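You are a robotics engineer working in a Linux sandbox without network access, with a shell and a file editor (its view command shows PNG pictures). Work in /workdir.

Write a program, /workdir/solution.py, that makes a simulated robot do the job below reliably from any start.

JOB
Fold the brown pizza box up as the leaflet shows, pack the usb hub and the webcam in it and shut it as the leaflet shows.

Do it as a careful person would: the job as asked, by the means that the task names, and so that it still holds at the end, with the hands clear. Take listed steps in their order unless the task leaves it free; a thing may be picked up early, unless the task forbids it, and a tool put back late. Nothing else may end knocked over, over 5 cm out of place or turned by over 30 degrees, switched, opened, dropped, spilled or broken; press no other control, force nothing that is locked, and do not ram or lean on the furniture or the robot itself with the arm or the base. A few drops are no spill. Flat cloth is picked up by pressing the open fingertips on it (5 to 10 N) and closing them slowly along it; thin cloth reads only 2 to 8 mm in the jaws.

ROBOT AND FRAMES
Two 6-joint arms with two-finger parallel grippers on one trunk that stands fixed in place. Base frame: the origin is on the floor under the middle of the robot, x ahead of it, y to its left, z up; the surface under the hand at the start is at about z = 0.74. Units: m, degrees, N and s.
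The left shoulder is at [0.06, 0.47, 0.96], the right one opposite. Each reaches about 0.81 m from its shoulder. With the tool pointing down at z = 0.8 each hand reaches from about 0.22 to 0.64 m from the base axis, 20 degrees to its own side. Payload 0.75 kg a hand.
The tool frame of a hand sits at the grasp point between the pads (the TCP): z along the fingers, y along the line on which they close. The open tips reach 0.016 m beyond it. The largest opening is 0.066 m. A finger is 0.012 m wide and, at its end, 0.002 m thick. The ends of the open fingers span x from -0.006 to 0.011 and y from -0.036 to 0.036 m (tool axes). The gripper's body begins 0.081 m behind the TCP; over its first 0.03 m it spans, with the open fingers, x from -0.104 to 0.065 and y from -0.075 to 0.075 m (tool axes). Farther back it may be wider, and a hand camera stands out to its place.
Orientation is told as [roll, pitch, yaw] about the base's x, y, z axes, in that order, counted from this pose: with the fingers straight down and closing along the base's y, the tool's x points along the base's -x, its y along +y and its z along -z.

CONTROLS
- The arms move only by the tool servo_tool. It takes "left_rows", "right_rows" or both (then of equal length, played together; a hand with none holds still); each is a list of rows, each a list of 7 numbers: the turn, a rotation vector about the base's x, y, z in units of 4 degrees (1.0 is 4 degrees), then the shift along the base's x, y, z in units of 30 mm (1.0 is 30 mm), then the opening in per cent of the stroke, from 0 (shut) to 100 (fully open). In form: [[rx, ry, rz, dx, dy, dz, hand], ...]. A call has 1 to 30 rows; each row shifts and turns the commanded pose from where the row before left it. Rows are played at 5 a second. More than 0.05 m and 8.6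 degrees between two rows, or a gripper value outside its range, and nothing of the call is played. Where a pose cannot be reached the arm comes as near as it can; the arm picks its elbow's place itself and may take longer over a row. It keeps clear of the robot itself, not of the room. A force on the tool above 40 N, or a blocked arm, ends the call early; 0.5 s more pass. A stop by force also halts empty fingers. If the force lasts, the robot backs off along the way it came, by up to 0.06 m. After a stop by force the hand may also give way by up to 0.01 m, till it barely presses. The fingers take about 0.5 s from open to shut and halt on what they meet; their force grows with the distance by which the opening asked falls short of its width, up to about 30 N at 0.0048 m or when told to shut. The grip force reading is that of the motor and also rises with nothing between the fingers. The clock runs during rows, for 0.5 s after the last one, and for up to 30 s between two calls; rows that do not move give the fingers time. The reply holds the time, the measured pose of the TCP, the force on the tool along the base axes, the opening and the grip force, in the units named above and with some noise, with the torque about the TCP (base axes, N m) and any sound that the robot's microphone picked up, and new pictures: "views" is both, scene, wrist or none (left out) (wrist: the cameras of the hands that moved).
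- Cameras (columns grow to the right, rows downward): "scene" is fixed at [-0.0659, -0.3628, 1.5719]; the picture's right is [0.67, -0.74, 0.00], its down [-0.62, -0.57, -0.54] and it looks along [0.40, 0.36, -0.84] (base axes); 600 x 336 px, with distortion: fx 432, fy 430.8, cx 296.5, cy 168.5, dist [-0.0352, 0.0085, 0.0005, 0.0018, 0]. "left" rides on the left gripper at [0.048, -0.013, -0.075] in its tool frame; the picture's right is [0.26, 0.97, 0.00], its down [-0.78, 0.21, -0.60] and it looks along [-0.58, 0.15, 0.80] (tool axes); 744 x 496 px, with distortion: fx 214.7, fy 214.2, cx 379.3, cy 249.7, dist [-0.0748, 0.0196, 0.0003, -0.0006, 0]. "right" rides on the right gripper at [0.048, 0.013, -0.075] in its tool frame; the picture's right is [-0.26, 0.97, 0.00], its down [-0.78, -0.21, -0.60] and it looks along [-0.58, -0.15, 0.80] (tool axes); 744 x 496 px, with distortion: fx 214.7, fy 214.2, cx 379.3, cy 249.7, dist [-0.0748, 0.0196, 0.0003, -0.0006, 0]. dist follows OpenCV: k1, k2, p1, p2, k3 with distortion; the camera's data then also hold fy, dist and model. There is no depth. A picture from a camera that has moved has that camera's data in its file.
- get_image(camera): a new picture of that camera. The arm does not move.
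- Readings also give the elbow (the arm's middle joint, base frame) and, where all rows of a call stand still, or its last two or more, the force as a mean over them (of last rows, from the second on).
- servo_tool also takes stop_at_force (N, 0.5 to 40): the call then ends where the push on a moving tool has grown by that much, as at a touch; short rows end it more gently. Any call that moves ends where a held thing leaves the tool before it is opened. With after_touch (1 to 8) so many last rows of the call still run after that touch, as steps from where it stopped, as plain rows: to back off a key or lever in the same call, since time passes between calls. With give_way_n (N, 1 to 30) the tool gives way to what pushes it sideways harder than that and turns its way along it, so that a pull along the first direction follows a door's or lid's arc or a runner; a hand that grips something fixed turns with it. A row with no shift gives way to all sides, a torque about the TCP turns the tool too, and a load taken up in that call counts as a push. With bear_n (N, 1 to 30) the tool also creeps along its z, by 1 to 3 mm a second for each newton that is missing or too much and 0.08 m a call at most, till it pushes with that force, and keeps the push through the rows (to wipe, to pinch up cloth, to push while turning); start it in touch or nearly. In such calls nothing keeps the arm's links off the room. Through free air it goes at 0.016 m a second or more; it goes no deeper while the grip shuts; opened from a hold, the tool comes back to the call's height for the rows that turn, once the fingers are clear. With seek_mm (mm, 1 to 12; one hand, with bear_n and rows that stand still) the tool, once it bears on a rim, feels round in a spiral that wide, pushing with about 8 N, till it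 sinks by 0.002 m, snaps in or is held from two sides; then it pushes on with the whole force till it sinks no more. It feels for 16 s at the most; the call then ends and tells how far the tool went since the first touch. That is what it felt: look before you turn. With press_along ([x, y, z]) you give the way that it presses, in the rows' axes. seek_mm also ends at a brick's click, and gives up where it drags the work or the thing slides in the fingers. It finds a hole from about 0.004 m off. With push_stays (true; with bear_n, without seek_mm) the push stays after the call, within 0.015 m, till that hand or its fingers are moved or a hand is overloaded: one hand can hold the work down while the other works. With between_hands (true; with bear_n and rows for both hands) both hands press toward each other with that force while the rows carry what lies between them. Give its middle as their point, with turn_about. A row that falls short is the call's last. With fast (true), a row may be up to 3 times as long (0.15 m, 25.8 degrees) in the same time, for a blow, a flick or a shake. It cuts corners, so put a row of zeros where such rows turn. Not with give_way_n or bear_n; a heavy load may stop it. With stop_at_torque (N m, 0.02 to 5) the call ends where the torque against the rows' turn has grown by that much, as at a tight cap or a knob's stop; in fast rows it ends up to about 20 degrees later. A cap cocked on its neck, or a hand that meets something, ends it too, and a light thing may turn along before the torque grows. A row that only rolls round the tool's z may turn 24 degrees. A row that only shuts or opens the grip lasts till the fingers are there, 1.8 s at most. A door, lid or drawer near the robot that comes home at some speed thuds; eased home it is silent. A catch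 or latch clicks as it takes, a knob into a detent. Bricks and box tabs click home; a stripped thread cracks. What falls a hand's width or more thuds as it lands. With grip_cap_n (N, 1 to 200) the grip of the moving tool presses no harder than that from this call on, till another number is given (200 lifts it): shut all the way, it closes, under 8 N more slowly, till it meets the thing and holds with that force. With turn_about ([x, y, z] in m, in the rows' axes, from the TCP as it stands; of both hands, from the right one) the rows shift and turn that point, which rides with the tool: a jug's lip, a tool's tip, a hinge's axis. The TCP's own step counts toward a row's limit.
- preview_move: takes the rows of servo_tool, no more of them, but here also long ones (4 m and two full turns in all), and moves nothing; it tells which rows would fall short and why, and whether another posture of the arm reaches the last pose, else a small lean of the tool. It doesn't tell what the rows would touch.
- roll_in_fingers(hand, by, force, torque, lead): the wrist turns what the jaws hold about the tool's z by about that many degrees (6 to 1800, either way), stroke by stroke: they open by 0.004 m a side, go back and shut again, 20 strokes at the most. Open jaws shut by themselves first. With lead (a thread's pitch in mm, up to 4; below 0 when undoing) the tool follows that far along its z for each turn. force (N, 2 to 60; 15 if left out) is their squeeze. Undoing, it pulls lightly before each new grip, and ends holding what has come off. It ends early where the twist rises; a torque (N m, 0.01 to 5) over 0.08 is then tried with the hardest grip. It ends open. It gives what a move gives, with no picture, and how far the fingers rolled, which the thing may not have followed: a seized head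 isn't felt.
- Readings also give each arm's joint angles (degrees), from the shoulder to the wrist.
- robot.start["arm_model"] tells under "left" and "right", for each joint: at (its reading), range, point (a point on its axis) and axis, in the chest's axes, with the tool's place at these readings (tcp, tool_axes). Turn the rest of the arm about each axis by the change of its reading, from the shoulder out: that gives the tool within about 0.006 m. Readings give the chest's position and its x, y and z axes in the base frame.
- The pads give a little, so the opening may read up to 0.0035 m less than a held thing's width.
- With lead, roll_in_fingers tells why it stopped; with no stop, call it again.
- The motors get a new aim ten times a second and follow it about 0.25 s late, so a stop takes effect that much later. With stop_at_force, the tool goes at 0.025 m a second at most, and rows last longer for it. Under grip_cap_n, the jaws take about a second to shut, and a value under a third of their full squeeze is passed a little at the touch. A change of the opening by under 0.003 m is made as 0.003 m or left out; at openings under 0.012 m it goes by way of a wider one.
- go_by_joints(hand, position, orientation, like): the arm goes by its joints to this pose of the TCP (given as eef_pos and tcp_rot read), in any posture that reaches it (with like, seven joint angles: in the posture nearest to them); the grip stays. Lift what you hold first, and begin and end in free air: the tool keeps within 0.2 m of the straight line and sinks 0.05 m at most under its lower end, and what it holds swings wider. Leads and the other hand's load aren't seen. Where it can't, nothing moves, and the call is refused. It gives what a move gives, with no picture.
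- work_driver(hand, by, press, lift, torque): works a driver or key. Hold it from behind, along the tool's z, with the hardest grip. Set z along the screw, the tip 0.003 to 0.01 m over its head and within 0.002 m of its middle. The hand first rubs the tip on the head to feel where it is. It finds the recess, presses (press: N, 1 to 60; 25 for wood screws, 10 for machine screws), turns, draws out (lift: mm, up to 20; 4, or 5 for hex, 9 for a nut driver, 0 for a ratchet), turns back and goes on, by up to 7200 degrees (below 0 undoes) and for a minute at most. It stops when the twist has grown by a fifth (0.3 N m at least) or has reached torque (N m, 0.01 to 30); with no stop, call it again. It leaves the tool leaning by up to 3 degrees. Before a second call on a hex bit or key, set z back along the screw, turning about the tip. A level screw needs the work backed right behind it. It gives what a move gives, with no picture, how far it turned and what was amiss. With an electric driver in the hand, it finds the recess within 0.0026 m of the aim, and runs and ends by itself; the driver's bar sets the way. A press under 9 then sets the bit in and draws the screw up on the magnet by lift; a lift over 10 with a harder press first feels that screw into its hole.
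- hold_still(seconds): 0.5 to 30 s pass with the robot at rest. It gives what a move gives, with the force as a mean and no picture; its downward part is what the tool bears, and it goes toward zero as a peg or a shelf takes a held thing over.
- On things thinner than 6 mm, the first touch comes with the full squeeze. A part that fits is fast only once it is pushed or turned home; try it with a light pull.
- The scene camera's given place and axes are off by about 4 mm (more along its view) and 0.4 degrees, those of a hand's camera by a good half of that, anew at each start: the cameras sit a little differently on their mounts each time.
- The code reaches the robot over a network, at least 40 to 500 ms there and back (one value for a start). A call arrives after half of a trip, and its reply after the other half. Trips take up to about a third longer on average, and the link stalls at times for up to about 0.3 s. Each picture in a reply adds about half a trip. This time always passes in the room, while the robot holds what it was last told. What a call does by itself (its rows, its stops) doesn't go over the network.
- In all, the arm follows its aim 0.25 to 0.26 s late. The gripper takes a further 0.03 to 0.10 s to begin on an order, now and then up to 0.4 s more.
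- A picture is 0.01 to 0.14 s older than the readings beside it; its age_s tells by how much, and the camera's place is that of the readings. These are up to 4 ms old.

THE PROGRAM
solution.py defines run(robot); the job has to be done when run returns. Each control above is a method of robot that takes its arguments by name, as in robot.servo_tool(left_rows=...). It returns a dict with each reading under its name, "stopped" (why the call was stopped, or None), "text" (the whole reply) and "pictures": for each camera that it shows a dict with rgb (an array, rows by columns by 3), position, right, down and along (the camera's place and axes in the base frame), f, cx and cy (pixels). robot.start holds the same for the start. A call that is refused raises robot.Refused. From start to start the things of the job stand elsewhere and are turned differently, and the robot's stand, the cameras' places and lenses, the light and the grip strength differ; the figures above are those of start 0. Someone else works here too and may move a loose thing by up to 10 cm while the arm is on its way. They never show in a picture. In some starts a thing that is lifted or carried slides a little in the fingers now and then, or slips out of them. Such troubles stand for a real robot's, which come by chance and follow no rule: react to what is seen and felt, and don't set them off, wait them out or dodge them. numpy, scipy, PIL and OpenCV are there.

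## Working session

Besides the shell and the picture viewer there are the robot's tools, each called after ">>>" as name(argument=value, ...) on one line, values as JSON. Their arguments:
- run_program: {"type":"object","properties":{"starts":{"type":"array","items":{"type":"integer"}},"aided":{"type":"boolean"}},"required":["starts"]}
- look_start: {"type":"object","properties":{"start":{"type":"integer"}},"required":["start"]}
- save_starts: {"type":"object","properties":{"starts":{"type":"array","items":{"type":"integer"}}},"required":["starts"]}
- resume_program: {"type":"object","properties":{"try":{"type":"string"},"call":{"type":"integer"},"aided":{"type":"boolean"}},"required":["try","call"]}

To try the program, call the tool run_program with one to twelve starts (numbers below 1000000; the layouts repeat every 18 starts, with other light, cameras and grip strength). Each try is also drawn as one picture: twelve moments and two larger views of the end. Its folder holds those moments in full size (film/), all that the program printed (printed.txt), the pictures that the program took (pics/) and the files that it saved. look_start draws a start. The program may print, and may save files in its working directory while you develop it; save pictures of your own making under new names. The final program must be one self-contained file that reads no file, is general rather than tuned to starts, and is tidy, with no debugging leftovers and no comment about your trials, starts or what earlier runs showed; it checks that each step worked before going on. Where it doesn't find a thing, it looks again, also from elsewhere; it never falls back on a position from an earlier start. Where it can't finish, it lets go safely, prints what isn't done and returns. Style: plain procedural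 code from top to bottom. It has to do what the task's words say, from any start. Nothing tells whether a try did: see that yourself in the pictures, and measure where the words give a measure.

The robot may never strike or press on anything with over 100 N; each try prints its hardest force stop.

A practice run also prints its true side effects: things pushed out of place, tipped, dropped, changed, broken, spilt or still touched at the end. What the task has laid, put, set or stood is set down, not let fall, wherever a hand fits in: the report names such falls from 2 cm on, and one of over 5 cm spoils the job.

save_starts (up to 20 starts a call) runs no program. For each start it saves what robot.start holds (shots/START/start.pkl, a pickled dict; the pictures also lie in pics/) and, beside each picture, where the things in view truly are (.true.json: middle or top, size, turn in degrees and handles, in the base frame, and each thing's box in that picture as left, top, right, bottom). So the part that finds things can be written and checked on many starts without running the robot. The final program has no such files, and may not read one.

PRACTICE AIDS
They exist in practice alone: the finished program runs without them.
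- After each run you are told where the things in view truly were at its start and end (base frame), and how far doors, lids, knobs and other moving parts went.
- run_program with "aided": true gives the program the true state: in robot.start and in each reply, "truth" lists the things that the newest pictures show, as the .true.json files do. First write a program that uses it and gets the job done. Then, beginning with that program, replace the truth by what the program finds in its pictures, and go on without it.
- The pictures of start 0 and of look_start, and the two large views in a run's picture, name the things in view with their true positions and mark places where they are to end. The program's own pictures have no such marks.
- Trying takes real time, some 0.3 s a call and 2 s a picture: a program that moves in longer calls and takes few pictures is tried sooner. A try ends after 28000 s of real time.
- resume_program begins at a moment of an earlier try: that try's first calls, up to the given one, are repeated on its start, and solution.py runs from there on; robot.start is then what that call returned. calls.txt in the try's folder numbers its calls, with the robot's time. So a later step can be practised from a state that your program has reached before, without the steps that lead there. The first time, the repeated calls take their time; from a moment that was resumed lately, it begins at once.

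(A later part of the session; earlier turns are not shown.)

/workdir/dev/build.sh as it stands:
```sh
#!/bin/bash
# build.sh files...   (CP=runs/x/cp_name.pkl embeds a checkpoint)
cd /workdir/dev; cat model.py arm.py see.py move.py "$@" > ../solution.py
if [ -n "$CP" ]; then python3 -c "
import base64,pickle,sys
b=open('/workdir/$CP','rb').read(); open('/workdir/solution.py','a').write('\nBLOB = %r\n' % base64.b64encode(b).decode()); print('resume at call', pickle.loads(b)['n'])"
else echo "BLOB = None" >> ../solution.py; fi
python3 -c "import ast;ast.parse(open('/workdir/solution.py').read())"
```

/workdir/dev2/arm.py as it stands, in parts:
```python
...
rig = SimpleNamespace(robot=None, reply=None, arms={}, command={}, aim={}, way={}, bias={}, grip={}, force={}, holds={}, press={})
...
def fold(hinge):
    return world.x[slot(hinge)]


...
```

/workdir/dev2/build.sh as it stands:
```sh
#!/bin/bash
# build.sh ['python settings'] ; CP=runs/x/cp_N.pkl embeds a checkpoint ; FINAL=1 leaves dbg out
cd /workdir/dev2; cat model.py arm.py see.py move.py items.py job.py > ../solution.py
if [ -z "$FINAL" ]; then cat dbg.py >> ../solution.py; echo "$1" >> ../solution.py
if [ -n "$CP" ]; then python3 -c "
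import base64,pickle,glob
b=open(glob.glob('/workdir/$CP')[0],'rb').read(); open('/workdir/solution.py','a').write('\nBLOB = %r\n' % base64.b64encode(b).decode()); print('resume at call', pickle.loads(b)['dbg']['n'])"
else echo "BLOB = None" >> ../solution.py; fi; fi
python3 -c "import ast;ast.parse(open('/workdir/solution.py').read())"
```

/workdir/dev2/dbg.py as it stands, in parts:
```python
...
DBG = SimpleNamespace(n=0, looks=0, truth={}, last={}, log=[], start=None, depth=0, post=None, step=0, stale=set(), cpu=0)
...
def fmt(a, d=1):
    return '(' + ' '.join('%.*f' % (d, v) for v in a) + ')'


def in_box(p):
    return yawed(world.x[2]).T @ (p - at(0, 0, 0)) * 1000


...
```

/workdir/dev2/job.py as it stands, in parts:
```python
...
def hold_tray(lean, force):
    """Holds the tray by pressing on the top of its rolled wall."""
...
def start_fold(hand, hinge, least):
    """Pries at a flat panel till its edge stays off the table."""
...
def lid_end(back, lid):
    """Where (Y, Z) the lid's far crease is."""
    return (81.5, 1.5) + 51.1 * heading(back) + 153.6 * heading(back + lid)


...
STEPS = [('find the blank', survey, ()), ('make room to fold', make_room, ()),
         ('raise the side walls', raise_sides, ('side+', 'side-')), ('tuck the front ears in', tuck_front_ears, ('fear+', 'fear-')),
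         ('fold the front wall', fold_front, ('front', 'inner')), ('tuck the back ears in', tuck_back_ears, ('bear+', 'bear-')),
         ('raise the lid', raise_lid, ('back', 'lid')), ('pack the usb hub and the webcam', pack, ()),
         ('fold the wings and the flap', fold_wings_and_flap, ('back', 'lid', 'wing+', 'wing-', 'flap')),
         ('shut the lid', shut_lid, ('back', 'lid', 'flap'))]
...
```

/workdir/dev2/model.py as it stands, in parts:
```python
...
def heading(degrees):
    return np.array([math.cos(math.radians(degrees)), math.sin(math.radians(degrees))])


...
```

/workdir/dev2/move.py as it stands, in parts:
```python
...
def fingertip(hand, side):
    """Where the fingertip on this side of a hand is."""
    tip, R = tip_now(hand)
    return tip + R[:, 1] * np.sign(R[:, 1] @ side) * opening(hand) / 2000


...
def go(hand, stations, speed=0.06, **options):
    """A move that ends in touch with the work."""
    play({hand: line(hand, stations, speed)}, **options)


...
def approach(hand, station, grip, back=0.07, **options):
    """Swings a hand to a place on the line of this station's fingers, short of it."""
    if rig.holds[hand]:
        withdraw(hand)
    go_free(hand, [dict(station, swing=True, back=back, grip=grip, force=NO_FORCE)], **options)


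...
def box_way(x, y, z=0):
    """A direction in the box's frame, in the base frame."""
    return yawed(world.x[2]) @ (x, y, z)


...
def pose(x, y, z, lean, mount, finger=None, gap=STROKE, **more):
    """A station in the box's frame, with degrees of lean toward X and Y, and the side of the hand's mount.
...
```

View /workdir/my/a.png

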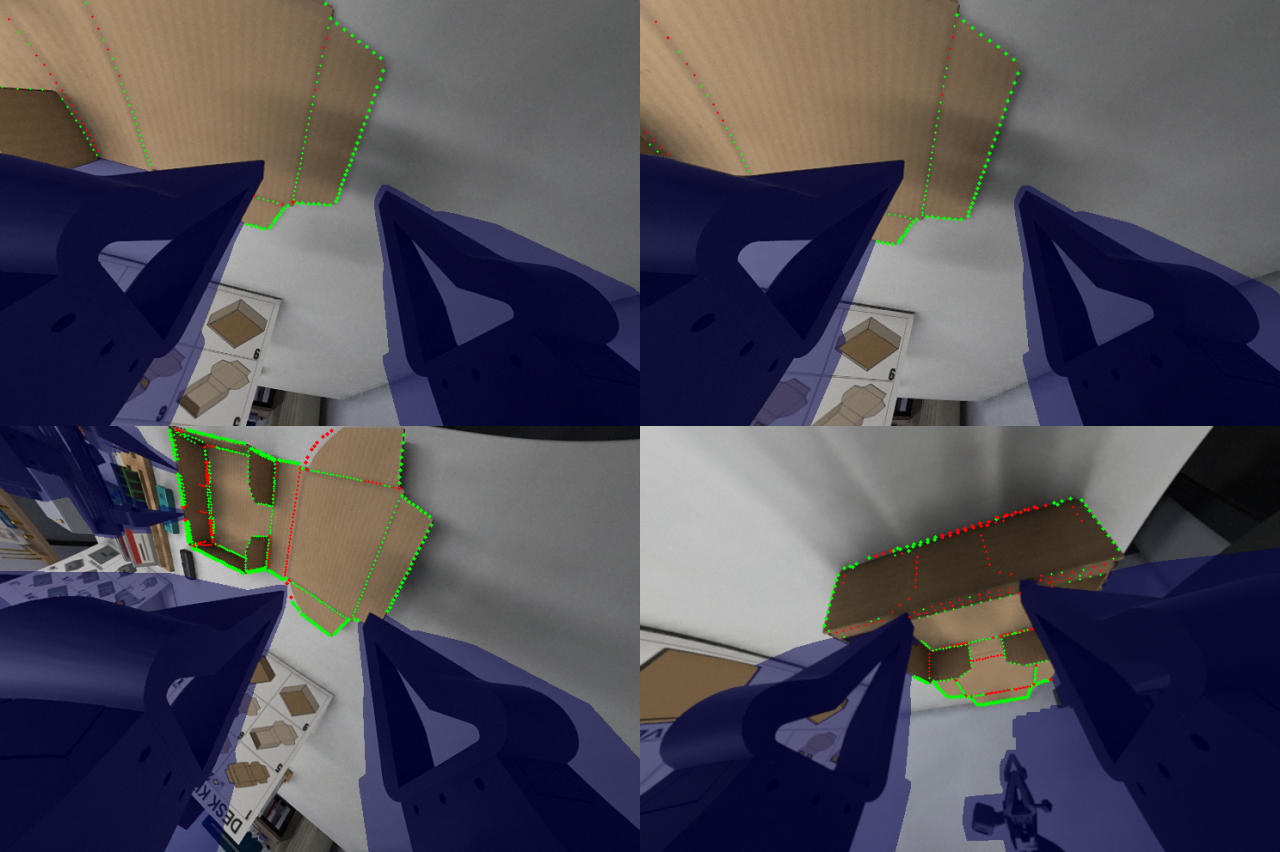

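```bash
cd /workdir/dev2; cat > x1.py <<'E'
def tell(tag):
    t=DBG.truth; tip=fingertip('left',box_way(0,1))
    print(tag,'back %.1f lid %.1f flap %.1f'%tuple(t.get(k,np.nan) for k in('back','lid','flap')),'tilt',t.get('box',[0]*5)[4],'ears',t.get('bear+'),t.get('bear-'),'sides',t.get('side+'),t.get('side-'),fmt(in_box(tip),0),rig.reply['left_contact_force'])
def raise_lid():
    def edge(back):
        tilt = back + min(9, back) + fold('flap')
        return lid_end(back, min(9, back)) + 42.3 * heading(tilt) + 1.5 * heading(tilt - 90), heading(max(55, tilt))
    def station(back, away=0):
        (point, ramp), slack = edge(back), (edge(0)[0][1] - 2.5) / heading(55)[1]
        return pose(0, *(point - np.interp(back, (15, 60), (slack, 22)) * ramp + (away - 2, 0)), (0, 30), (1, 0), (0, 1), 46)
    hold_tray(28, 18)
    start_fold('left', 'flap', 4)
    approach('left', station(0, 12), 46, back=0.03)
    for bs in ([0],[1,2],[4,7],[10,14],[18,23],[28,33],[38,43],[48,53]):
        go('left', [station(0,12)]*(bs==[0])+[station(b) for b in bs], 0.05 if bs[-1]<15 else .1, see=True); rig.robot.get_image(camera='scene'); tell(bs[-1])
    raise SystemExit
STEPS[6]=('',raise_lid,())
E
CP='runs/067_start5/cp_6.pkl' ./build.sh "GUARD=0; STOP_AT_TROUBLE=True
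$(cat x1.py)"
```

```text
resume at call 138
```

>>> resume_program(try="067_start5", call=138, aided=true)

```text
start 5: the program ran to its end; ended at 485 s after 24 calls; force stops 0; side effects: kit roll is still touched; kit flap is still touched; picture: runs/068_start5/film.png
truly, at the start (base frame, m): brown pizza box middle [0.435, 0.238, 0.741], turned -20.0 degrees; usb hub middle [0.498, -0.037, 0.748], turned -140.0 degrees; brown pizza box inside top [0.436, 0.24, 0.743], turned -20.0 degrees; webcam middle [0.294, -0.046, 0.749], turned -152.0 degrees; brown pizza box inner wall middle [0.38, 0.083, 0.741], turned to -0.0 degrees (shut 90.0, open 0.0); brown pizza box wall top middle [0.389, 0.11, 0.741], turned to -0.0 degrees (shut 90.0, open 0.0); brown pizza box front wall middle [0.399, 0.137, 0.741], turned to -0.0 degrees (shut 90.0, open 0.0); brown pizza box right front ear middle [0.5, 0.101, 0.741], turned to -0.0 degrees (shut 90.0, open 0.0); brown pizza box left front ear middle [0.298, 0.173, 0.741], turned to -0.0 degrees (shut 90.0, open 0.0); memory module middle [0.388, -0.248, 0.769], turned -90.0 degrees; brown pizza box left back ear middle [0.371, 0.375, 0.741], turned to 0.0 degrees (shut 90.0, open 0.0); wireless card middle [0.325, -0.27, 0.77], turned -90.0 degrees; brown pizza box left side middle [0.334, 0.274, 0.741], turned to -0.0 degrees (shut 90.0, open 0.0); brown pizza box back wall middle [0.471, 0.339, 0.741], turned to -0.0 degrees (shut 90.0, open 0.0); hard disk middle [0.505, -0.248, 0.789], turned -90.0 degrees; memory module middle [0.388, -0.292, 0.769], turned -90.0 degrees
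truly, at the end (base frame, m): brown pizza box middle [0.355, 0.048, 0.742], turned 0.0 degrees; usb hub middle [0.408, -0.179, 0.748], turned 179.0 degrees; brown pizza box inside top [0.355, 0.049, 0.743], turned 0.0 degrees; webcam middle [0.517, -0.129, 0.749], turned -177.0 degrees; brown pizza box wall top middle [0.355, -0.031, 0.793], turned to 80.6 degrees (shut 90.0, open 0.0); brown pizza box lid flap middle [0.353, 0.236, 0.924], turned to 13.6 degrees (shut 90.0, open 0.0); brown pizza box inner wall middle [0.355, -0.027, 0.768], turned to 98.5 degrees (shut 90.0, open 0.0); brown pizza box front wall middle [0.355, -0.034, 0.767], turned to 90.2 degrees (shut 90.0, open 0.0); brown pizza box left front ear middle [0.303, -0.031, 0.767], turned to 89.8 degrees (shut 90.0, open 0.0); brown pizza box left side middle [0.273, 0.047, 0.768], turned to 89.7 degrees (shut 90.0, open 0.0); brown pizza box right side middle [0.437, 0.048, 0.768], turned to 88.8 degrees (shut 90.0, open 0.0); brown pizza box lid middle [0.354, 0.205, 0.832], turned to 47.2 degrees (shut 90.0, open 0.0); brown pizza box right lid wing middle [0.45, 0.207, 0.835], turned to 0.3 degrees (shut 90.0, open 0.0); brown pizza box left lid wing middle [0.257, 0.205, 0.835], turned to 0.4 degrees (shut 90.0, open 0.0); brown pizza box left back ear middle [0.301, 0.126, 0.768], turned to 87.9 degrees (shut 90.0, open 0.0); brown pizza box right back ear middle [0.408, 0.127, 0.769], turned to 89.0 degrees (shut 90.0, open 0.0)
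truly, parts that move: brown pizza box inner wall turns from 90 (shut) to 0 (open) degrees: -0 at the start, -0 to 110.1 on the way, 98.5 at the end; brown pizza box wall top turns from 90 (shut) to 0 (open) degrees: -0 at the start, -0.1 to 97.4 on the way, 80.6 at the end; brown pizza box front wall turns from 90 (shut) to 0 (open) degrees: -0 at the start, -0.3 to 90.5 on the way, 90.2 at the end; brown pizza box right front ear turns from 90 (shut) to 0 (open) degrees: -0 at the start, -26.3 to 156.1 on the way, 90.7 at the end; brown pizza box left front ear turns from 90 (shut) to 0 (open) degrees: -0 at the start, -37.4 to 158.3 on the way, 89.8 at the end; brown pizza box left back ear turns from 90 (shut) to 0 (open) degrees: 0 at the start, -37.4 to 159 on the way, 87.9 at the end; brown pizza box left side turns from 90 (shut) to 0 (open) degrees: -0 at the start, -0 to 148.9 on the way, 89.7 at the end; brown pizza box back wall turns from 90 (shut) to 0 (open) degrees: -0 at the start, -0.3 to 0.2 on the way, -0.1 at the end
0 back nan lid -0.0 flap 7.6 tilt 0 ears None 87.9 sides 88.8 89.7 (-0 326 2) [-1.3, 2.9, 3.2]
2 back nan lid 2.2 flap 9.4 tilt 0 ears None 87.9 sides 88.8 89.7 (1 325 19) [4.2, 1.6, -6.6]
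7 back nan lid 6.8 flap 10.8 tilt 0 ears None 87.9 sides 88.8 89.7 (1 318 57) [-0.6, 1.0, -6.3]
14 back nan lid 10.9 flap 11.4 tilt 0 ears None 87.9 sides 88.8 89.7 (1 306 93) [0.5, 0.2, -6.4]
23 back nan lid 16.1 flap 13.7 tilt 0 ears None 87.9 sides 88.8 89.7 (2 288 125) [0.5, 1.4, -6.0]
33 back nan lid 26.2 flap 13.7 tilt 1 ears None 87.9 sides 88.8 89.7 (1 260 157) [-0.4, 0.8, -6.2]
43 back nan lid 36.7 flap 13.6 tilt 1 ears 89.0 87.9 sides 88.8 89.7 (1 227 182) [1.0, -0.2, -4.0]
53 back nan lid 47.2 flap 13.6 tilt 0 ears 89.0 87.9 sides 88.8 89.7 (1 192 198) [-5.3, 3.1, -1.8]
cpu 0 of 3
```

```bash
cd /workdir; cd dev2; ls; cat job.py
```

```text
arm.py
build.sh
dbg.py
dry.py
items.py
job.py
lib.py
model.py
move.py
rl.py
see.py
x1.py


# ---------------------------------------------------------------- holding and placing the box

# Where the box lies (x, y, yaw) so that both hands reach what they need for each part of the job.
SPOTS = {'side+': (0.345, 0.095, -2), 'side-': (0.39, 0.095, 0), 'front': (0.355, 0.095, -2), 'lid': (0.355, 0.045, 0)}


def lies_at(spot, within, degrees):
    return np.linalg.norm(world.x[:2] - spot[:2]) < within and abs(world.x[2] - spot[2]) < degrees


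def carried(hand, goal, share):
    """A hand's aim, carried along with the box for a share of its way to a goal."""
    (tip, R), middle, change = aimed_tip(hand), np.r_[world.x[:2], 0], share * (goal - world.x[BOX])
    return dict(tip=middle + np.r_[change[:2], 0] + yawed(change[2]) @ (tip - middle), axes=yawed(change[2]) @ R)


def hold_down(hand, x, y, lean):
    """Presses the blank onto the table with both fingertips."""
    def spot():
        return pose(x, y, 4.5, (0, lean), (0, -np.sign(lean)))
    if rig.holds[hand] != (x, y, lean):
        aim_at(hand, spot, 54, 0.07)
        go(hand, [dict(spot(), back=0.012, speed=0.1), spot(), dict(force=(0, 0, -12), rows=3)], 0.04, see=True)
        rig.press[hand], rig.holds[hand] = press_for(hand, 13), (x, y, lean)
        look(hand)
    if np.linalg.norm(tip_now(hand)[0] - spot()['tip']) > 0.025:
        raise Trouble('the blank is not under the fingers')


def drag(hand, goal):
    """The path of a hand that presses on the blank and takes it to a goal."""
    way = carried(hand, goal, 1)['tip'] - aimed_tip(hand)[0]
    force = 5.5 * way / max(np.linalg.norm(way), 0.01) - rig.press[hand] * UP
    return [dict(carried(hand, goal, t), force=force) for t in np.linspace(0, 1, 5 + int(np.linalg.norm(way) / 0.01))] + [{}] * 2


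def slide(hand, spot, brace=0):
    """Slides the blank to a spot with the hand that holds it down, and then braces it with a force along X."""
    for _ in range(4):
        way = np.linalg.norm(world.x[:2] - spot[:2])
        if way < 0.007:
            break
        goal = np.array([*spot[:2], world.x[2] + np.clip(spot[2] - world.x[2], -100 * way, 100 * way).clip(-5, 5)])
        go(hand, drag(hand, goal), see=True)
        look(hand, moved=goal)
    if not lies_at(spot, 0.015, 180):
        raise Trouble('the blank does not slide to its place')
    lag = (tip_now(hand)[0] - aimed_tip(hand)[0]) * (1, 1, 0)
    go(hand, [dict(shift=lag, force=box_way(brace, 0, -6 - rig.press[hand]), rows=3)])


def place_blank(spot):
    """Brings the blank near a spot with the left hand on its lid; it takes both hands to turn it."""
    if lies_at(spot, 0.07, 6):
        return
    hold_down('left', 45 * (at(0, 170, 0)[0] < 0.33 or world.x[2] > 8), 170, 10)
    slide('left', spot)
    if lies_at(spot, 0.06, 5):
        return
    hold_down('right', 0, -63, -25)
    for _ in range(4):
        left = drag('left', np.array(spot))
        right = [dict(carried('right', np.array(spot), t), force=-rig.press['right'] * UP) for t in np.linspace(0, 1, len(left))]
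        go_both(left, right, see=True)
        look(*HANDS, moved=spot)
        if lies_at(spot, 0.06, 3):
            return
    raise Trouble('the blank does not turn to its place')


def leave_wall():
    go_free('right', [dict(force=NO_FORCE, rows=2), dict(grip=33, rows=2), dict(back=0.08)], 0.08, grip_cap_n=200, see=True)


def place_tray():
    """Slides the tray by its rolled front wall to where the lid is worked on."""
    def wall():
        return pose(10, -78, 20, (0, 0), (1, 0))
    if lies_at(SPOTS['lid'], 0.015, 5):
        return
    aim_at('right', wall, 40, 0.065)
    go('right', [dict(wall(), back=0.04, speed=0.1), wall(), dict(grip=0), dict(rows=2)], grip_cap_n=20)
    for _ in range(3):
        if opening('right') > 4 and not lies_at(SPOTS['lid'], 0.005, 3):
            go('right', [carried('right', SPOTS['lid'], 1), dict(rows=2)], see=True)
            look('right', moved=SPOTS['lid'])
    leave_wall()
    look('right')
    if not lies_at(SPOTS['lid'], 0.015, 5):
        raise Trouble('the tray does not slide to its place')


def hold_tray(lean, force):
    """Holds the tray by pressing on the top of its rolled wall."""
    def spot():
        return pose(0, -73.5, 55, (0, -lean), (0, 1))
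    if rig.holds['right'] != 'tray':
        look('right')
        place_tray()
        aim_at('right', spot, 60, 0.04)
        go('right', [dict(spot(), back=0.008, speed=0.1), spot(), dict(force=(0, 0, -force), rows=4)], 0.04, see=True)
        rig.holds['right'] = 'tray'
        look('right')
    if np.linalg.norm(tip_now('right')[0] - spot()['tip']) > 0.02:
        raise Trouble('the tray is not under the fingers')


# ---------------------------------------------------------------- starting a fold, and the side walls

# A crease's place for the fingers, the way to its panel's edge, the panel's width, and the side for the hand's mount.
CREASES = {'side+': ((81.5, 50), (1, 0), 51, (0, 1)), 'side-': ((-81.5, 50), (-1, 0), 51, (0, 1)),
           'flap': ((0, 286.2), (0, 1), 42.3, (1, 0)), 'inner': ((0, -139.3), (0, -1), 48.7, (1, 0))}
INBOARD = 8.5


def straddle(hinge, inboard=INBOARD, tilt=-3, gap=STROKE, **more):
    """The inner fingertip on the card so many mm short of a crease, and the hand leaning away from the outer one."""
    place, way, _, mount = CREASES[hinge]
    way = np.array(way)
    return pose(*(place - (inboard - 0.1 * max(tilt, 0)) * way), 3, -tilt * way, mount, -way, gap, **more)


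def pry(hand, hinge):
    """Starts a fold: the inner fingertip pins the card by the crease, the outer one nips the panel's edge, and the hand rolls."""
    place, way, width, _ = CREASES[hinge]
    inboard, top, stations = INBOARD, 27 if hinge == 'inner' else 24, []
    go_free(hand, [straddle(hinge, back=0.012)])
    for _ in range(3):
        stations += [straddle(hinge, inboard, back=0.008, speed=0.08), straddle(hinge, inboard, speed=0.04), dict(force=(0, 0, -12), rows=3)]
        go(hand, stations)
        landed = (at(*place, 3) - fingertip(hand, -box_way(*way))) @ box_way(*way) * 1000
        if abs(landed - INBOARD) < 3.5:
            break
        inboard, stations = inboard - 0.8 * (landed - INBOARD), [dict(force=NO_FORCE, rows=2), dict(back=0.008)]
    meet, press = width + landed, max(11, press_for(hand, 12))
    closing = [straddle(hinge, inboard, gap=gap, grip=gap - 1) for gap in np.arange(meet, 63.5, 6)[::-1]]
    go(hand, [dict(force=-press * UP)] + closing, grip_cap_n=200)
    go(hand, [dict(grip=meet - 13), dict(rows=2)], grip_cap_n=8)
    go(hand, [straddle(hinge, inboard, tilt, opening(hand), grip=meet - 13) for tilt in np.linspace(0, top, 7)] + [dict(rows=2)], 0.12)
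    gaps = np.linspace(opening(hand), STROKE, 4)
    stations = [straddle(hinge, inboard, top, gap, grip=last, force=(0, 0, 4 - press)) for gap, last in zip([*gaps[1:], STROKE], gaps)]
    stations += [straddle(hinge, inboard, tilt) for tilt in np.linspace(top, 0, 5)[1:]]
    go(hand, stations + [dict(force=NO_FORCE, rows=2), dict(back=0.012), dict(back=0.04, speed=0.1)], 0.16, grip_cap_n=200, see=True)


def start_fold(hand, hinge, least):
    """Pries at a flat panel till its edge stays off the table."""
    aim_at(hand, lambda: straddle(hinge), STROKE, 0.07)
    for _ in range(10):
        pry(hand, hinge)
        look(hand, **{hinge: max(fold(hinge), 5)})
        if fold(hinge) + (fold('top') if hinge == 'inner' else 0) > least:
            return
    raise Trouble('the edge of the %s panel does not come off the table' % hinge)


def side_station(side, angle, below, push=(0, 0), **more):
    """The outer fingertip so many mm below a side wall's edge; push is along the wall and square to it."""
    place, way, width, mount = CREASES[side]
    (c, s), out = heading(angle), np.array([*way, 0])
    along, square = c * out + s * UP, c * UP - s * out
    tip = (*place, 1.5) + width * along - 1.5 * square - below * (along if angle > 90 else UP)
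    return pose(*tip, out[:2] * np.interp(angle, (20, 70), (8, 0)), mount, way, force=push[1] * square - push[0] * along, **more)


def lift_side(side):
    """The outer pad bears on the raised edge of a side wall and lifts it past the angle where it could slip."""
    (_, way, width, _), rest = CREASES[side], min(fold(side), 68)
    below = min(width * math.sin(math.radians(rest)) - 0.5, 12)
    start = side_station(side, rest, below, shift=0.006 * box_way(*way))
    arc = [side_station(side, a, below, (np.interp(a, (35, 70), (7, 2)), np.interp(a, (rest, rest + 12), (0, 2.5))))
           for a in np.arange(rest + 3, 72, 4)]
    bear = side_station(side, rest, below, (7 * (rest < 45), 0), rows=5)
    go('left', [dict(start, back=0.015, speed=0.08), start, dict(rows=1), bear, dict(rows=1)] + arc, 0.04, see=True)
    look('left', **{side: max(65, fold(side))})


def overbend_side(side, most, seconds):
    """Pushes a raised side wall on, down toward the floor, and holds it there a while."""
    place, way, _, _ = CREASES[side]
    arc = [side_station(side, a, np.interp(a, (110, 140), (12, 8)), (0, 2.5)) for a in range(75, most - 8, 6)]
    go('left', arc + [side_station(side, most - 6, 8, (0, 8), rows=3)], 0.05)
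    for _ in range(6):
        offset = fingertip('left', box_way(*way)) - at(*place, 1.5)
        lack = most - 2.3 - math.degrees(math.atan2(offset[2], offset @ box_way(*way))) % 360
        if lack < 1.5:
            break
        go('left', [dict(force=rig.force['left'] - np.clip(0.6 * lack, 1.5, 4) * UP, rows=2), dict(rows=2)])
    go('left', [dict(force=rig.force['left'] + 4 * UP, rows=2)])
    wait(seconds)
    go_free('left', [side_station(side, a, 12) for a in range(most - 5, 60, -10)] + [dict(back=0.05)], 0.06, see=True)
    look('left', **{side: 88})
    look('left', **{'fear' + side[-1]: -10, 'bear' + side[-1]: -10})


def stand_up(side):
    for attempt in range(7):
< truncated lines 248-320 >
...'right', 'fear-')


def tuck_back_ears():
    hold_tray(28, 18)
    tuck_ear('left', 'bear+')
    tuck_ear('left', 'bear-')


# ---------------------------------------------------------------- the front wall


def curl():
    return fold('top') + fold('inner')


def on_inner_wall(front, curled, radius):
    """A point (Y, Z) on the outer face of the inner wall, with the front wall and its roll folded by these angles."""
    wall, top, inner = (heading(180 - angle) for angle in (front, front + curled / 2, front + curled))
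    return (-81.5, 1.5) + 51.1 * wall + 6.7 * top + radius * inner + 1.5 * heading(270 - front - curled)


def front_station(point, lean, gap, finger, **more):
    """The right hand with its near (-1) or far (+1) fingertip at a point (Y, Z) before the front wall."""
    return pose(10, *point, (0, -lean), (1, 0), (0, finger), gap, **more)


def raise_front():
    """Lifts the front wall, with its roll in line, on the ramp of the near finger's pad."""
    ramp, edge = heading(125), on_inner_wall(fold('front'), curl(), 48.7)
    slack = min((edge[1] - 2.5) / ramp[1], 20)
    start = front_station(edge - slack * ramp - (10, 0), 30, 46, -1)
    approach('right', start, 46, back=0.03)
    path = [front_station(on_inner_wall(f, curl() + 0.3 * f, 48.7) - slack * ramp + (2, 0), 30, 46, -1) for f in range(0, 81, 8)]
    go('right', [start] + path + [dict(rows=3)], 0.05)
    go_free('right', path[:4:-1] + [dict(shift=box_way(0, -0.025)), dict(back=0.03)], 0.08, see=True)
    look('right', front=40, top=4, inner=10)


def roll_station(curled):
    """The far fingertip on the inner wall, and from a curl of 60 degrees on the near one behind the front wall."""
    point, lean = on_inner_wall(89, curled, 42), np.interp(curled, (60, 100, 150), (35, 24, 0))
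    gap = min(STROKE, (point[0] - np.interp(curled, (50, 85, 130), (-98, -88, -85))) / math.cos(math.radians(lean)))
    return front_station(point, lean, gap, 1, force=(0, 0, -4 * max(0, heading(curled)[1])))


def roll_front():
    """The far fingertip rolls the inner wall over and down while the near one backs the front wall; a pinch then seats the tabs."""
    front, curled = fold('front'), curl()
    start = front_station(on_inner_wall(front, curled, 40) - (22, 0), 35, 0, 1)
    approach('right', start, 0, back=0.04)
    rise = [front_station(on_inner_wall(front + t * (88 - front), curled + t * (40 - curled), 40), 35, 0, 1) for t in np.arange(6) / 6]
    go('right', [start] + rise + [roll_station(c) for c in range(40, 101, 10)], 0.05)
    go('right', [roll_station(c) for c in range(110, 131, 10)], 0.05)
    go('right', [roll_station(c) for c in range(140, 161, 10)], 0.05)
    go('right', [front_station((-78, 11), 0, 0, 1, force=NO_FORCE, rows=3), dict(rows=3)], 0.04)
    go('right', [dict(force=box_way(0, -10), rows=3), dict(rows=2)], grip_cap_n=6)
    go('right', [dict(force=box_way(0, -10, -10), rows=3), dict(rows=2)])
    leave_wall()
    look('right', front=90, top=82, inner=98)


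def front_is_locked():
    return fold('front') > 82 and curl() > 160


def fold_front():
    for _ in range(6):
        if front_is_locked():
            withdraw('left', 0.1)
            return
        tuck_front_ears()
        if fold('front') < 15:
            start_fold('right', 'inner', 3)
            raise_front()
        if fold('front') > 15:
            roll_front()
    raise Trouble('the front wall does not lock')


# ---------------------------------------------------------------- the lid


def lid_end(back, lid):
    """Where (Y, Z) the lid's far crease is."""
    return (81.5, 1.5) + 51.1 * heading(back) + 153.6 * heading(back + lid)


def raise_lid():
    """Curls the flap's edge off the table and lifts flap, lid and back wall on the ramp of the far finger's pad."""
    def edge(back):
        tilt = back + min(9, back) + fold('flap')
        return lid_end(back, min(9, back)) + 42.3 * heading(tilt) + 1.5 * heading(tilt - 90), heading(max(55, tilt))

    def station(back, away=0):
        (point, ramp), slack = edge(back), (edge(0)[0][1] - 2.5) / heading(55)[1]
        return pose(0, *(point - np.interp(back, (15, 60), (slack, 22)) * ramp + (away - 2, 0)), (0, 30), (1, 0), (0, 1), 46)
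    hold_tray(28, 18)
    for _ in range(4):
        if fold('back') > 15:
            withdraw('right', 0.04)
            return
        start_fold('left', 'flap', 4)
        approach('left', station(0, 12), 46, back=0.03)
        go('left', [station(0, 12)] + [station(back) for back in (0, 1, 2, 4, 7, 10, 14)], 0.05)
        go('left', [station(back) for back in range(18, 93, 5)] + [dict(rows=10)], 0.1)
        go_free('left', [station(back) for back in range(80, 25, -7)] + [dict(shift=box_way(0, 0.03, -0.005)), dict(back=0.04)], see=True)
        look('left', 'right', back=35, lid=0)
    raise Trouble('the lid does not rise')


def corner_station(back, lid, down=0, forward=0):
    """The left hand astride the lid's crease: one fingertip on the lid and, from about 65 degrees on, the other behind the back wall."""
    inward = heading(back + lid + 90)
    front = lid_end(back, lid) - np.interp(back + lid, (94, 110), (20, 96)) * heading(max(back + lid, 60)) - 2.5 * inward
    span, lean = (83.5, 40) - front, np.interp(back + lid, (45, 110, 140), (55, 45, 38))
    lean = min(lean, math.degrees(math.atan2(-span[1], span[0]))) if lid > 45 else lean
    return pose(0, *front, (0, lean), (1, 0), (0, -1), min(STROKE, np.linalg.norm(span)), force=(0, *(down * inward - (forward, 0))))


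def tip_lid(most):
    """Pushes the lid from behind till the back wall stands and the lid's crease is bent by this angle."""
    def start():
        return corner_station(fold('back') - 8, fold('lid'))
    aim_at('left', start, STROKE, 0.05)
    back, lid = fold('back'), fold('lid')
    rise = [corner_station(b, lid + 10 * (b - back) / (90 - back), 1) for b in np.arange(back, 90, 6)]
    go('left', [start()] + rise + [corner_station(90, a, 1.5) for a in np.arange(most, lid + 8, -4)[::-1]] + [dict(rows=2)], 0.05)
    doubt([slot('back'), slot('lid')], (1, 4), (90, most))


def let_lid_back(lid):
    go_free('left', [corner_station(90 - 52 * t, lid + (24 - lid) * t) for t in np.linspace(0.1, 1, 10)] + [dict(back=0.05)], 0.12, see=True)
    look('left', 'right', back=46, lid=32)


def stand_lid():
    """Bends the back wall and the lid till the lid stays about upright."""
    hold_tray(40, 14)
    for _ in range(3):
        if fold('back') + fold('lid') > 62:
            return
        tip_lid(58)
        wait(5)
        let_lid_back(58)
    raise Trouble('the lid does not stand')


def on_lid(point, **folds):
    """A place on the flat blank's lid, in mm, and the lid's axes, in the base frame."""
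    R, p = (frame[NAMES.index('lid')] for frame in frames_now(**folds))
    return p + R @ point / 1000, R


def pinch_station(hinge, angle, **more):
    """The jaws across a wing or the flap of the raised lid; as the flap folds, the lid leans back."""
    if hinge == 'flap':
        crease, R = on_lid((10, 286.2, 0), back=fold('back') - 0.1 * angle, lid=fold('lid') - 0.1 * angle)
        out, along, radius, tilt, mount = R[:, 1], -R[:, 0], 0.022, heading(65), -1
    else:
        side = 1 if '+' in hinge else -1
        crease, R = on_lid((77 * side, 252, 0))
        out, along, radius, tilt, mount = side * R[:, 0], R[:, 1], 0.034, heading(22), 1
    panel = heading(angle) @ (out, R[:, 2])
    return dict(tip=crease + radius * panel, axes=axes_of(-tilt @ (along, panel), mount * panel), **more)


def rise_over_lid():
    """Moves the left hand along the lid till it is beyond its end."""
    end, R = on_lid((0, 350, 0))
    go_free('left', [dict(shift=max(0, (end - aimed_tip('left')[0]) @ R[:, 1]) * R[:, 1])], 0.12, see=True)


def pinch_over(hinge, most, seconds):
    """Pinches a wing or the flap and turns it about its crease."""
    aim_at('left', lambda: pinch_station(hinge, fold(hinge)), 46, 0.06)
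    look('left', back=fold('back'), lid=fold('lid'))
    rest, end = fold(hinge), 0.62 * (most - 15)
    go_free('left', [pinch_station(hinge, rest, back=0.03)], 0.08)
    go('left', [pinch_station(hinge, rest), dict(grip=0, rows=1), dict(rows=1)])
    go('left', [pinch_station(hinge, a) for a in np.arange(most, rest + 3, -6)[::-1]] + [dict(rows=3)], 0.2)
    wait(seconds)
    home = [pinch_station(hinge, a) for a in np.linspace(most, end, 10)]
    go_free('left', home + [dict(grip=26, rows=2), dict(back=0.05, speed=0.08)], 0.2)
    if hinge == 'flap':
        go_free('left', [dict(shift=0.08 * UP)], 0.12, see=True)
    else:
        rise_over_lid()
    doubt(slot(hinge), 10, end)
    look('left', 'right', back=fold('back') - 12 * (hinge == 'flap'), lid=fold('lid'))
    look('left', 'right', **{hinge: end})


def fold_wings_and_flap():
    stand_lid()
    for wing, x in (('wing+', 70), ('wing-', -70)):
        for attempt in range(3):
            if fold(wing) < 86:
                if wing == 'wing-':
                    approach('left', dict(pinch_station(wing, 60), tip=on_lid((x, 335, 60))[0]), 46, back=0)
                pinch_over(wing, 158 + 2 * attempt, 15 + 7 * attempt)
        if fold(wing) < 80:
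            raise Trouble('a wing does not stay folded')
    for _ in range(3):
        if fold('flap') > 45:
            return
        pinch_over('flap', 118, 0.5)
    raise Trouble('the flap does not stay folded')


def blade_station(lid, flap, push=0):
    """The right hand's shut fingertips on the outer face of the flap."""
    along, inward = heading(90 + lid + flap), heading(180 + lid + flap)
    return pose(0, *(lid_end(90, lid) + 23 * along - 2 * inward), (0, -48), (1, 0), grip=0, force=(0, *(push * inward)))


def tuck_flap():
    """The left hand lowers the lid while the right one bends the flap in behind the front wall."""
    withdraw('right', 0.06)
    approach('right', blade_station(fold('lid'), fold('flap')), 0, back=0.045, see=True)
    held = fold('lid')
    look('right', lid=held + 2, flap=fold('flap'))
    lid, flap = fold('lid'), fold('flap')
    go_free('right', [dict(blade_station(lid, flap), back=0.012)], 0.06)
    go('right', [blade_station(lid, flap)], 0.04)
    for first, last in (((lid, flap, 0, 1.5), (68, 105, 4.5, 2.5)), ((68, 105, 4.5, 2.5), (80, 100, 4.5, 4))):
        rows = np.linspace(first, last, 12)
        go_both([corner_station(90, angle + held - lid, down, push) for angle, _, push, down in rows] + [{}] * 2,
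                [blade_station(angle, bend, push) for angle, bend, push, _ in rows] + [{}] * 2)
    go_both([corner_station(90, 82, 4, push) for push in (3.5, 2.5, 1.5, 0.5)],
            [dict(force=NO_FORCE, rows=2), dict(shift=box_way(0, -0.01, 0.002), rows=2), dict(shift=box_way(0, -0.03, 0.02), rows=3)], see=True)
    look('right', lid=88, flap=90)


def is_shut():
    return fold('back') + fold('lid') > 174 and min(fold('flap'), fold('wing+'), fold('wing-')) > 75


def shut_lid():
    for _ in range(4):
        hold_tray(40, 14)
        approach('left', dict(corner_station(fold('back') - 8, fold('lid')), shift=0.12 * UP), STROKE, back=0.06)
        tip_lid(62)
        tuck_flap()
        if fold('flap') < 70:
            let_lid_back(70)
            look('left', 'right', flap=62)
            continue
        go('left', [corner_station(90, a, 8) for a in range(83, 93, 2)] + [dict(rows=5)], 0.04)
        go_free('left', [dict(force=NO_FORCE, rows=2), dict(shift=(0, 0.004, 0.03), grip=STROKE), dict(shift=(0, 0.03, 0.08))], 0.04)
        park('right')
        wait(10)
        look('left', 'right', back=88, lid=92)
        if is_shut():
            return
    raise Trouble('the lid does not stay shut')


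# ---------------------------------------------------------------- the job


def connect(robot):
    rig.robot, rig.reply = robot, robot.start
    world.x, world.cov = np.zeros(len(SPREAD)), np.diag(SPREAD ** 2)
    for hand in HANDS:
        rig.arms[hand] = read_chain(robot.start, hand)
        rig.grip[hand], rig.bias[hand], rig.holds[hand] = opening(hand), np.zeros(6), None
        resync(hand)
    for name in ERRORS:
        world.white[name] = table_colour(robot.start['pictures'][name])
    for view in views_of(*HANDS):
        seat_camera(view)


def survey():
    """Finds the blank, and lets each hand learn its own errors from it."""
    for attempt in range(3):
        world.x[:2] = 0.35, 0.1
        share, spot = find_box(views_of(*ERRORS), range(-180, 180, 3))
        if share > 0.5:
            break
        hover('left', (0.32, 0.42 - 0.12 * attempt, 1.0), (1, 0, 0))
        hover('right', LOOKOUTS[attempt], (1, 0, 0))
    else:
        raise Trouble('the blank is not to be seen')
    doubt(BOX, (0.02, 0.02, 4), spot)
    estimate(views_of('scene'))
    hover('right', LOOKOUTS[0], (1, 0, 0))
    hover('left', (np.clip(world.x[0] + 0.02, 0.3, 0.45), max(world.x[1] + 0.1, 0.17), 0.95), (1, 0, 0), see=True)
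    for hand in HANDS:
        estimate(views_of(hand), searched=True)
    look(*ERRORS)


def back_off():
    """Opens the hands where they are and lifts them clear."""
    for hand in HANDS:
        resync(hand)
        for stations in ([dict(grip=min(STROKE, opening(hand) + 14), rows=4)], [dict(back=0.04)],
                         [dict(shift=UP * np.clip(0.93 - tip_now(hand)[0][2], 0, 0.12))]):
            try:
                go_free(hand, stations, 0.06, grip_cap_n=200)
            except Trouble:
                continue


STEPS = [('find the blank', survey, ()), ('make room to fold', make_room, ()),
         ('raise the side walls', raise_sides, ('side+', 'side-')), ('tuck the front ears in', tuck_front_ears, ('fear+', 'fear-')),
         ('fold the front wall', fold_front, ('front', 'inner')), ('tuck the back ears in', tuck_back_ears, ('bear+', 'bear-')),
         ('raise the lid', raise_lid, ('back', 'lid')), ('pack the usb hub and the webcam', pack, ()),
         ('fold the wings and the flap', fold_wings_and_flap, ('back', 'lid', 'wing+', 'wing-', 'flap')),
         ('shut the lid', shut_lid, ('back', 'lid', 'flap'))]


def persist(step, hinges):
    """Does a step; after trouble the hands back off, the box is measured anew, and the step is taken up again."""
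    for tries_left in (2, 1, 0):
        try:
            return step()
        except Trouble:
            back_off()
            if not tries_left:
                raise
        if step is not survey:
            hover('right', LOOKOUTS[0], (1, 0, 0))
            hover('left', (0.38, 0.26, 1.03), (1, 0, 0), see=True)
            look(*ERRORS, **{hinge: max(fold(hinge), 75) for hinge in hinges})


def run(robot):
    connect(robot)
    for index, (_, step, hinges) in enumerate(STEPS):
        try:
            persist(step, hinges)
        except Trouble as reason:
            print('Stopped, because %s. Not done: %s.' % (reason, '; '.join(name for name, _, _ in STEPS[index:])))
            return
    park('left')
    print('The box is folded, packed and shut.')
```

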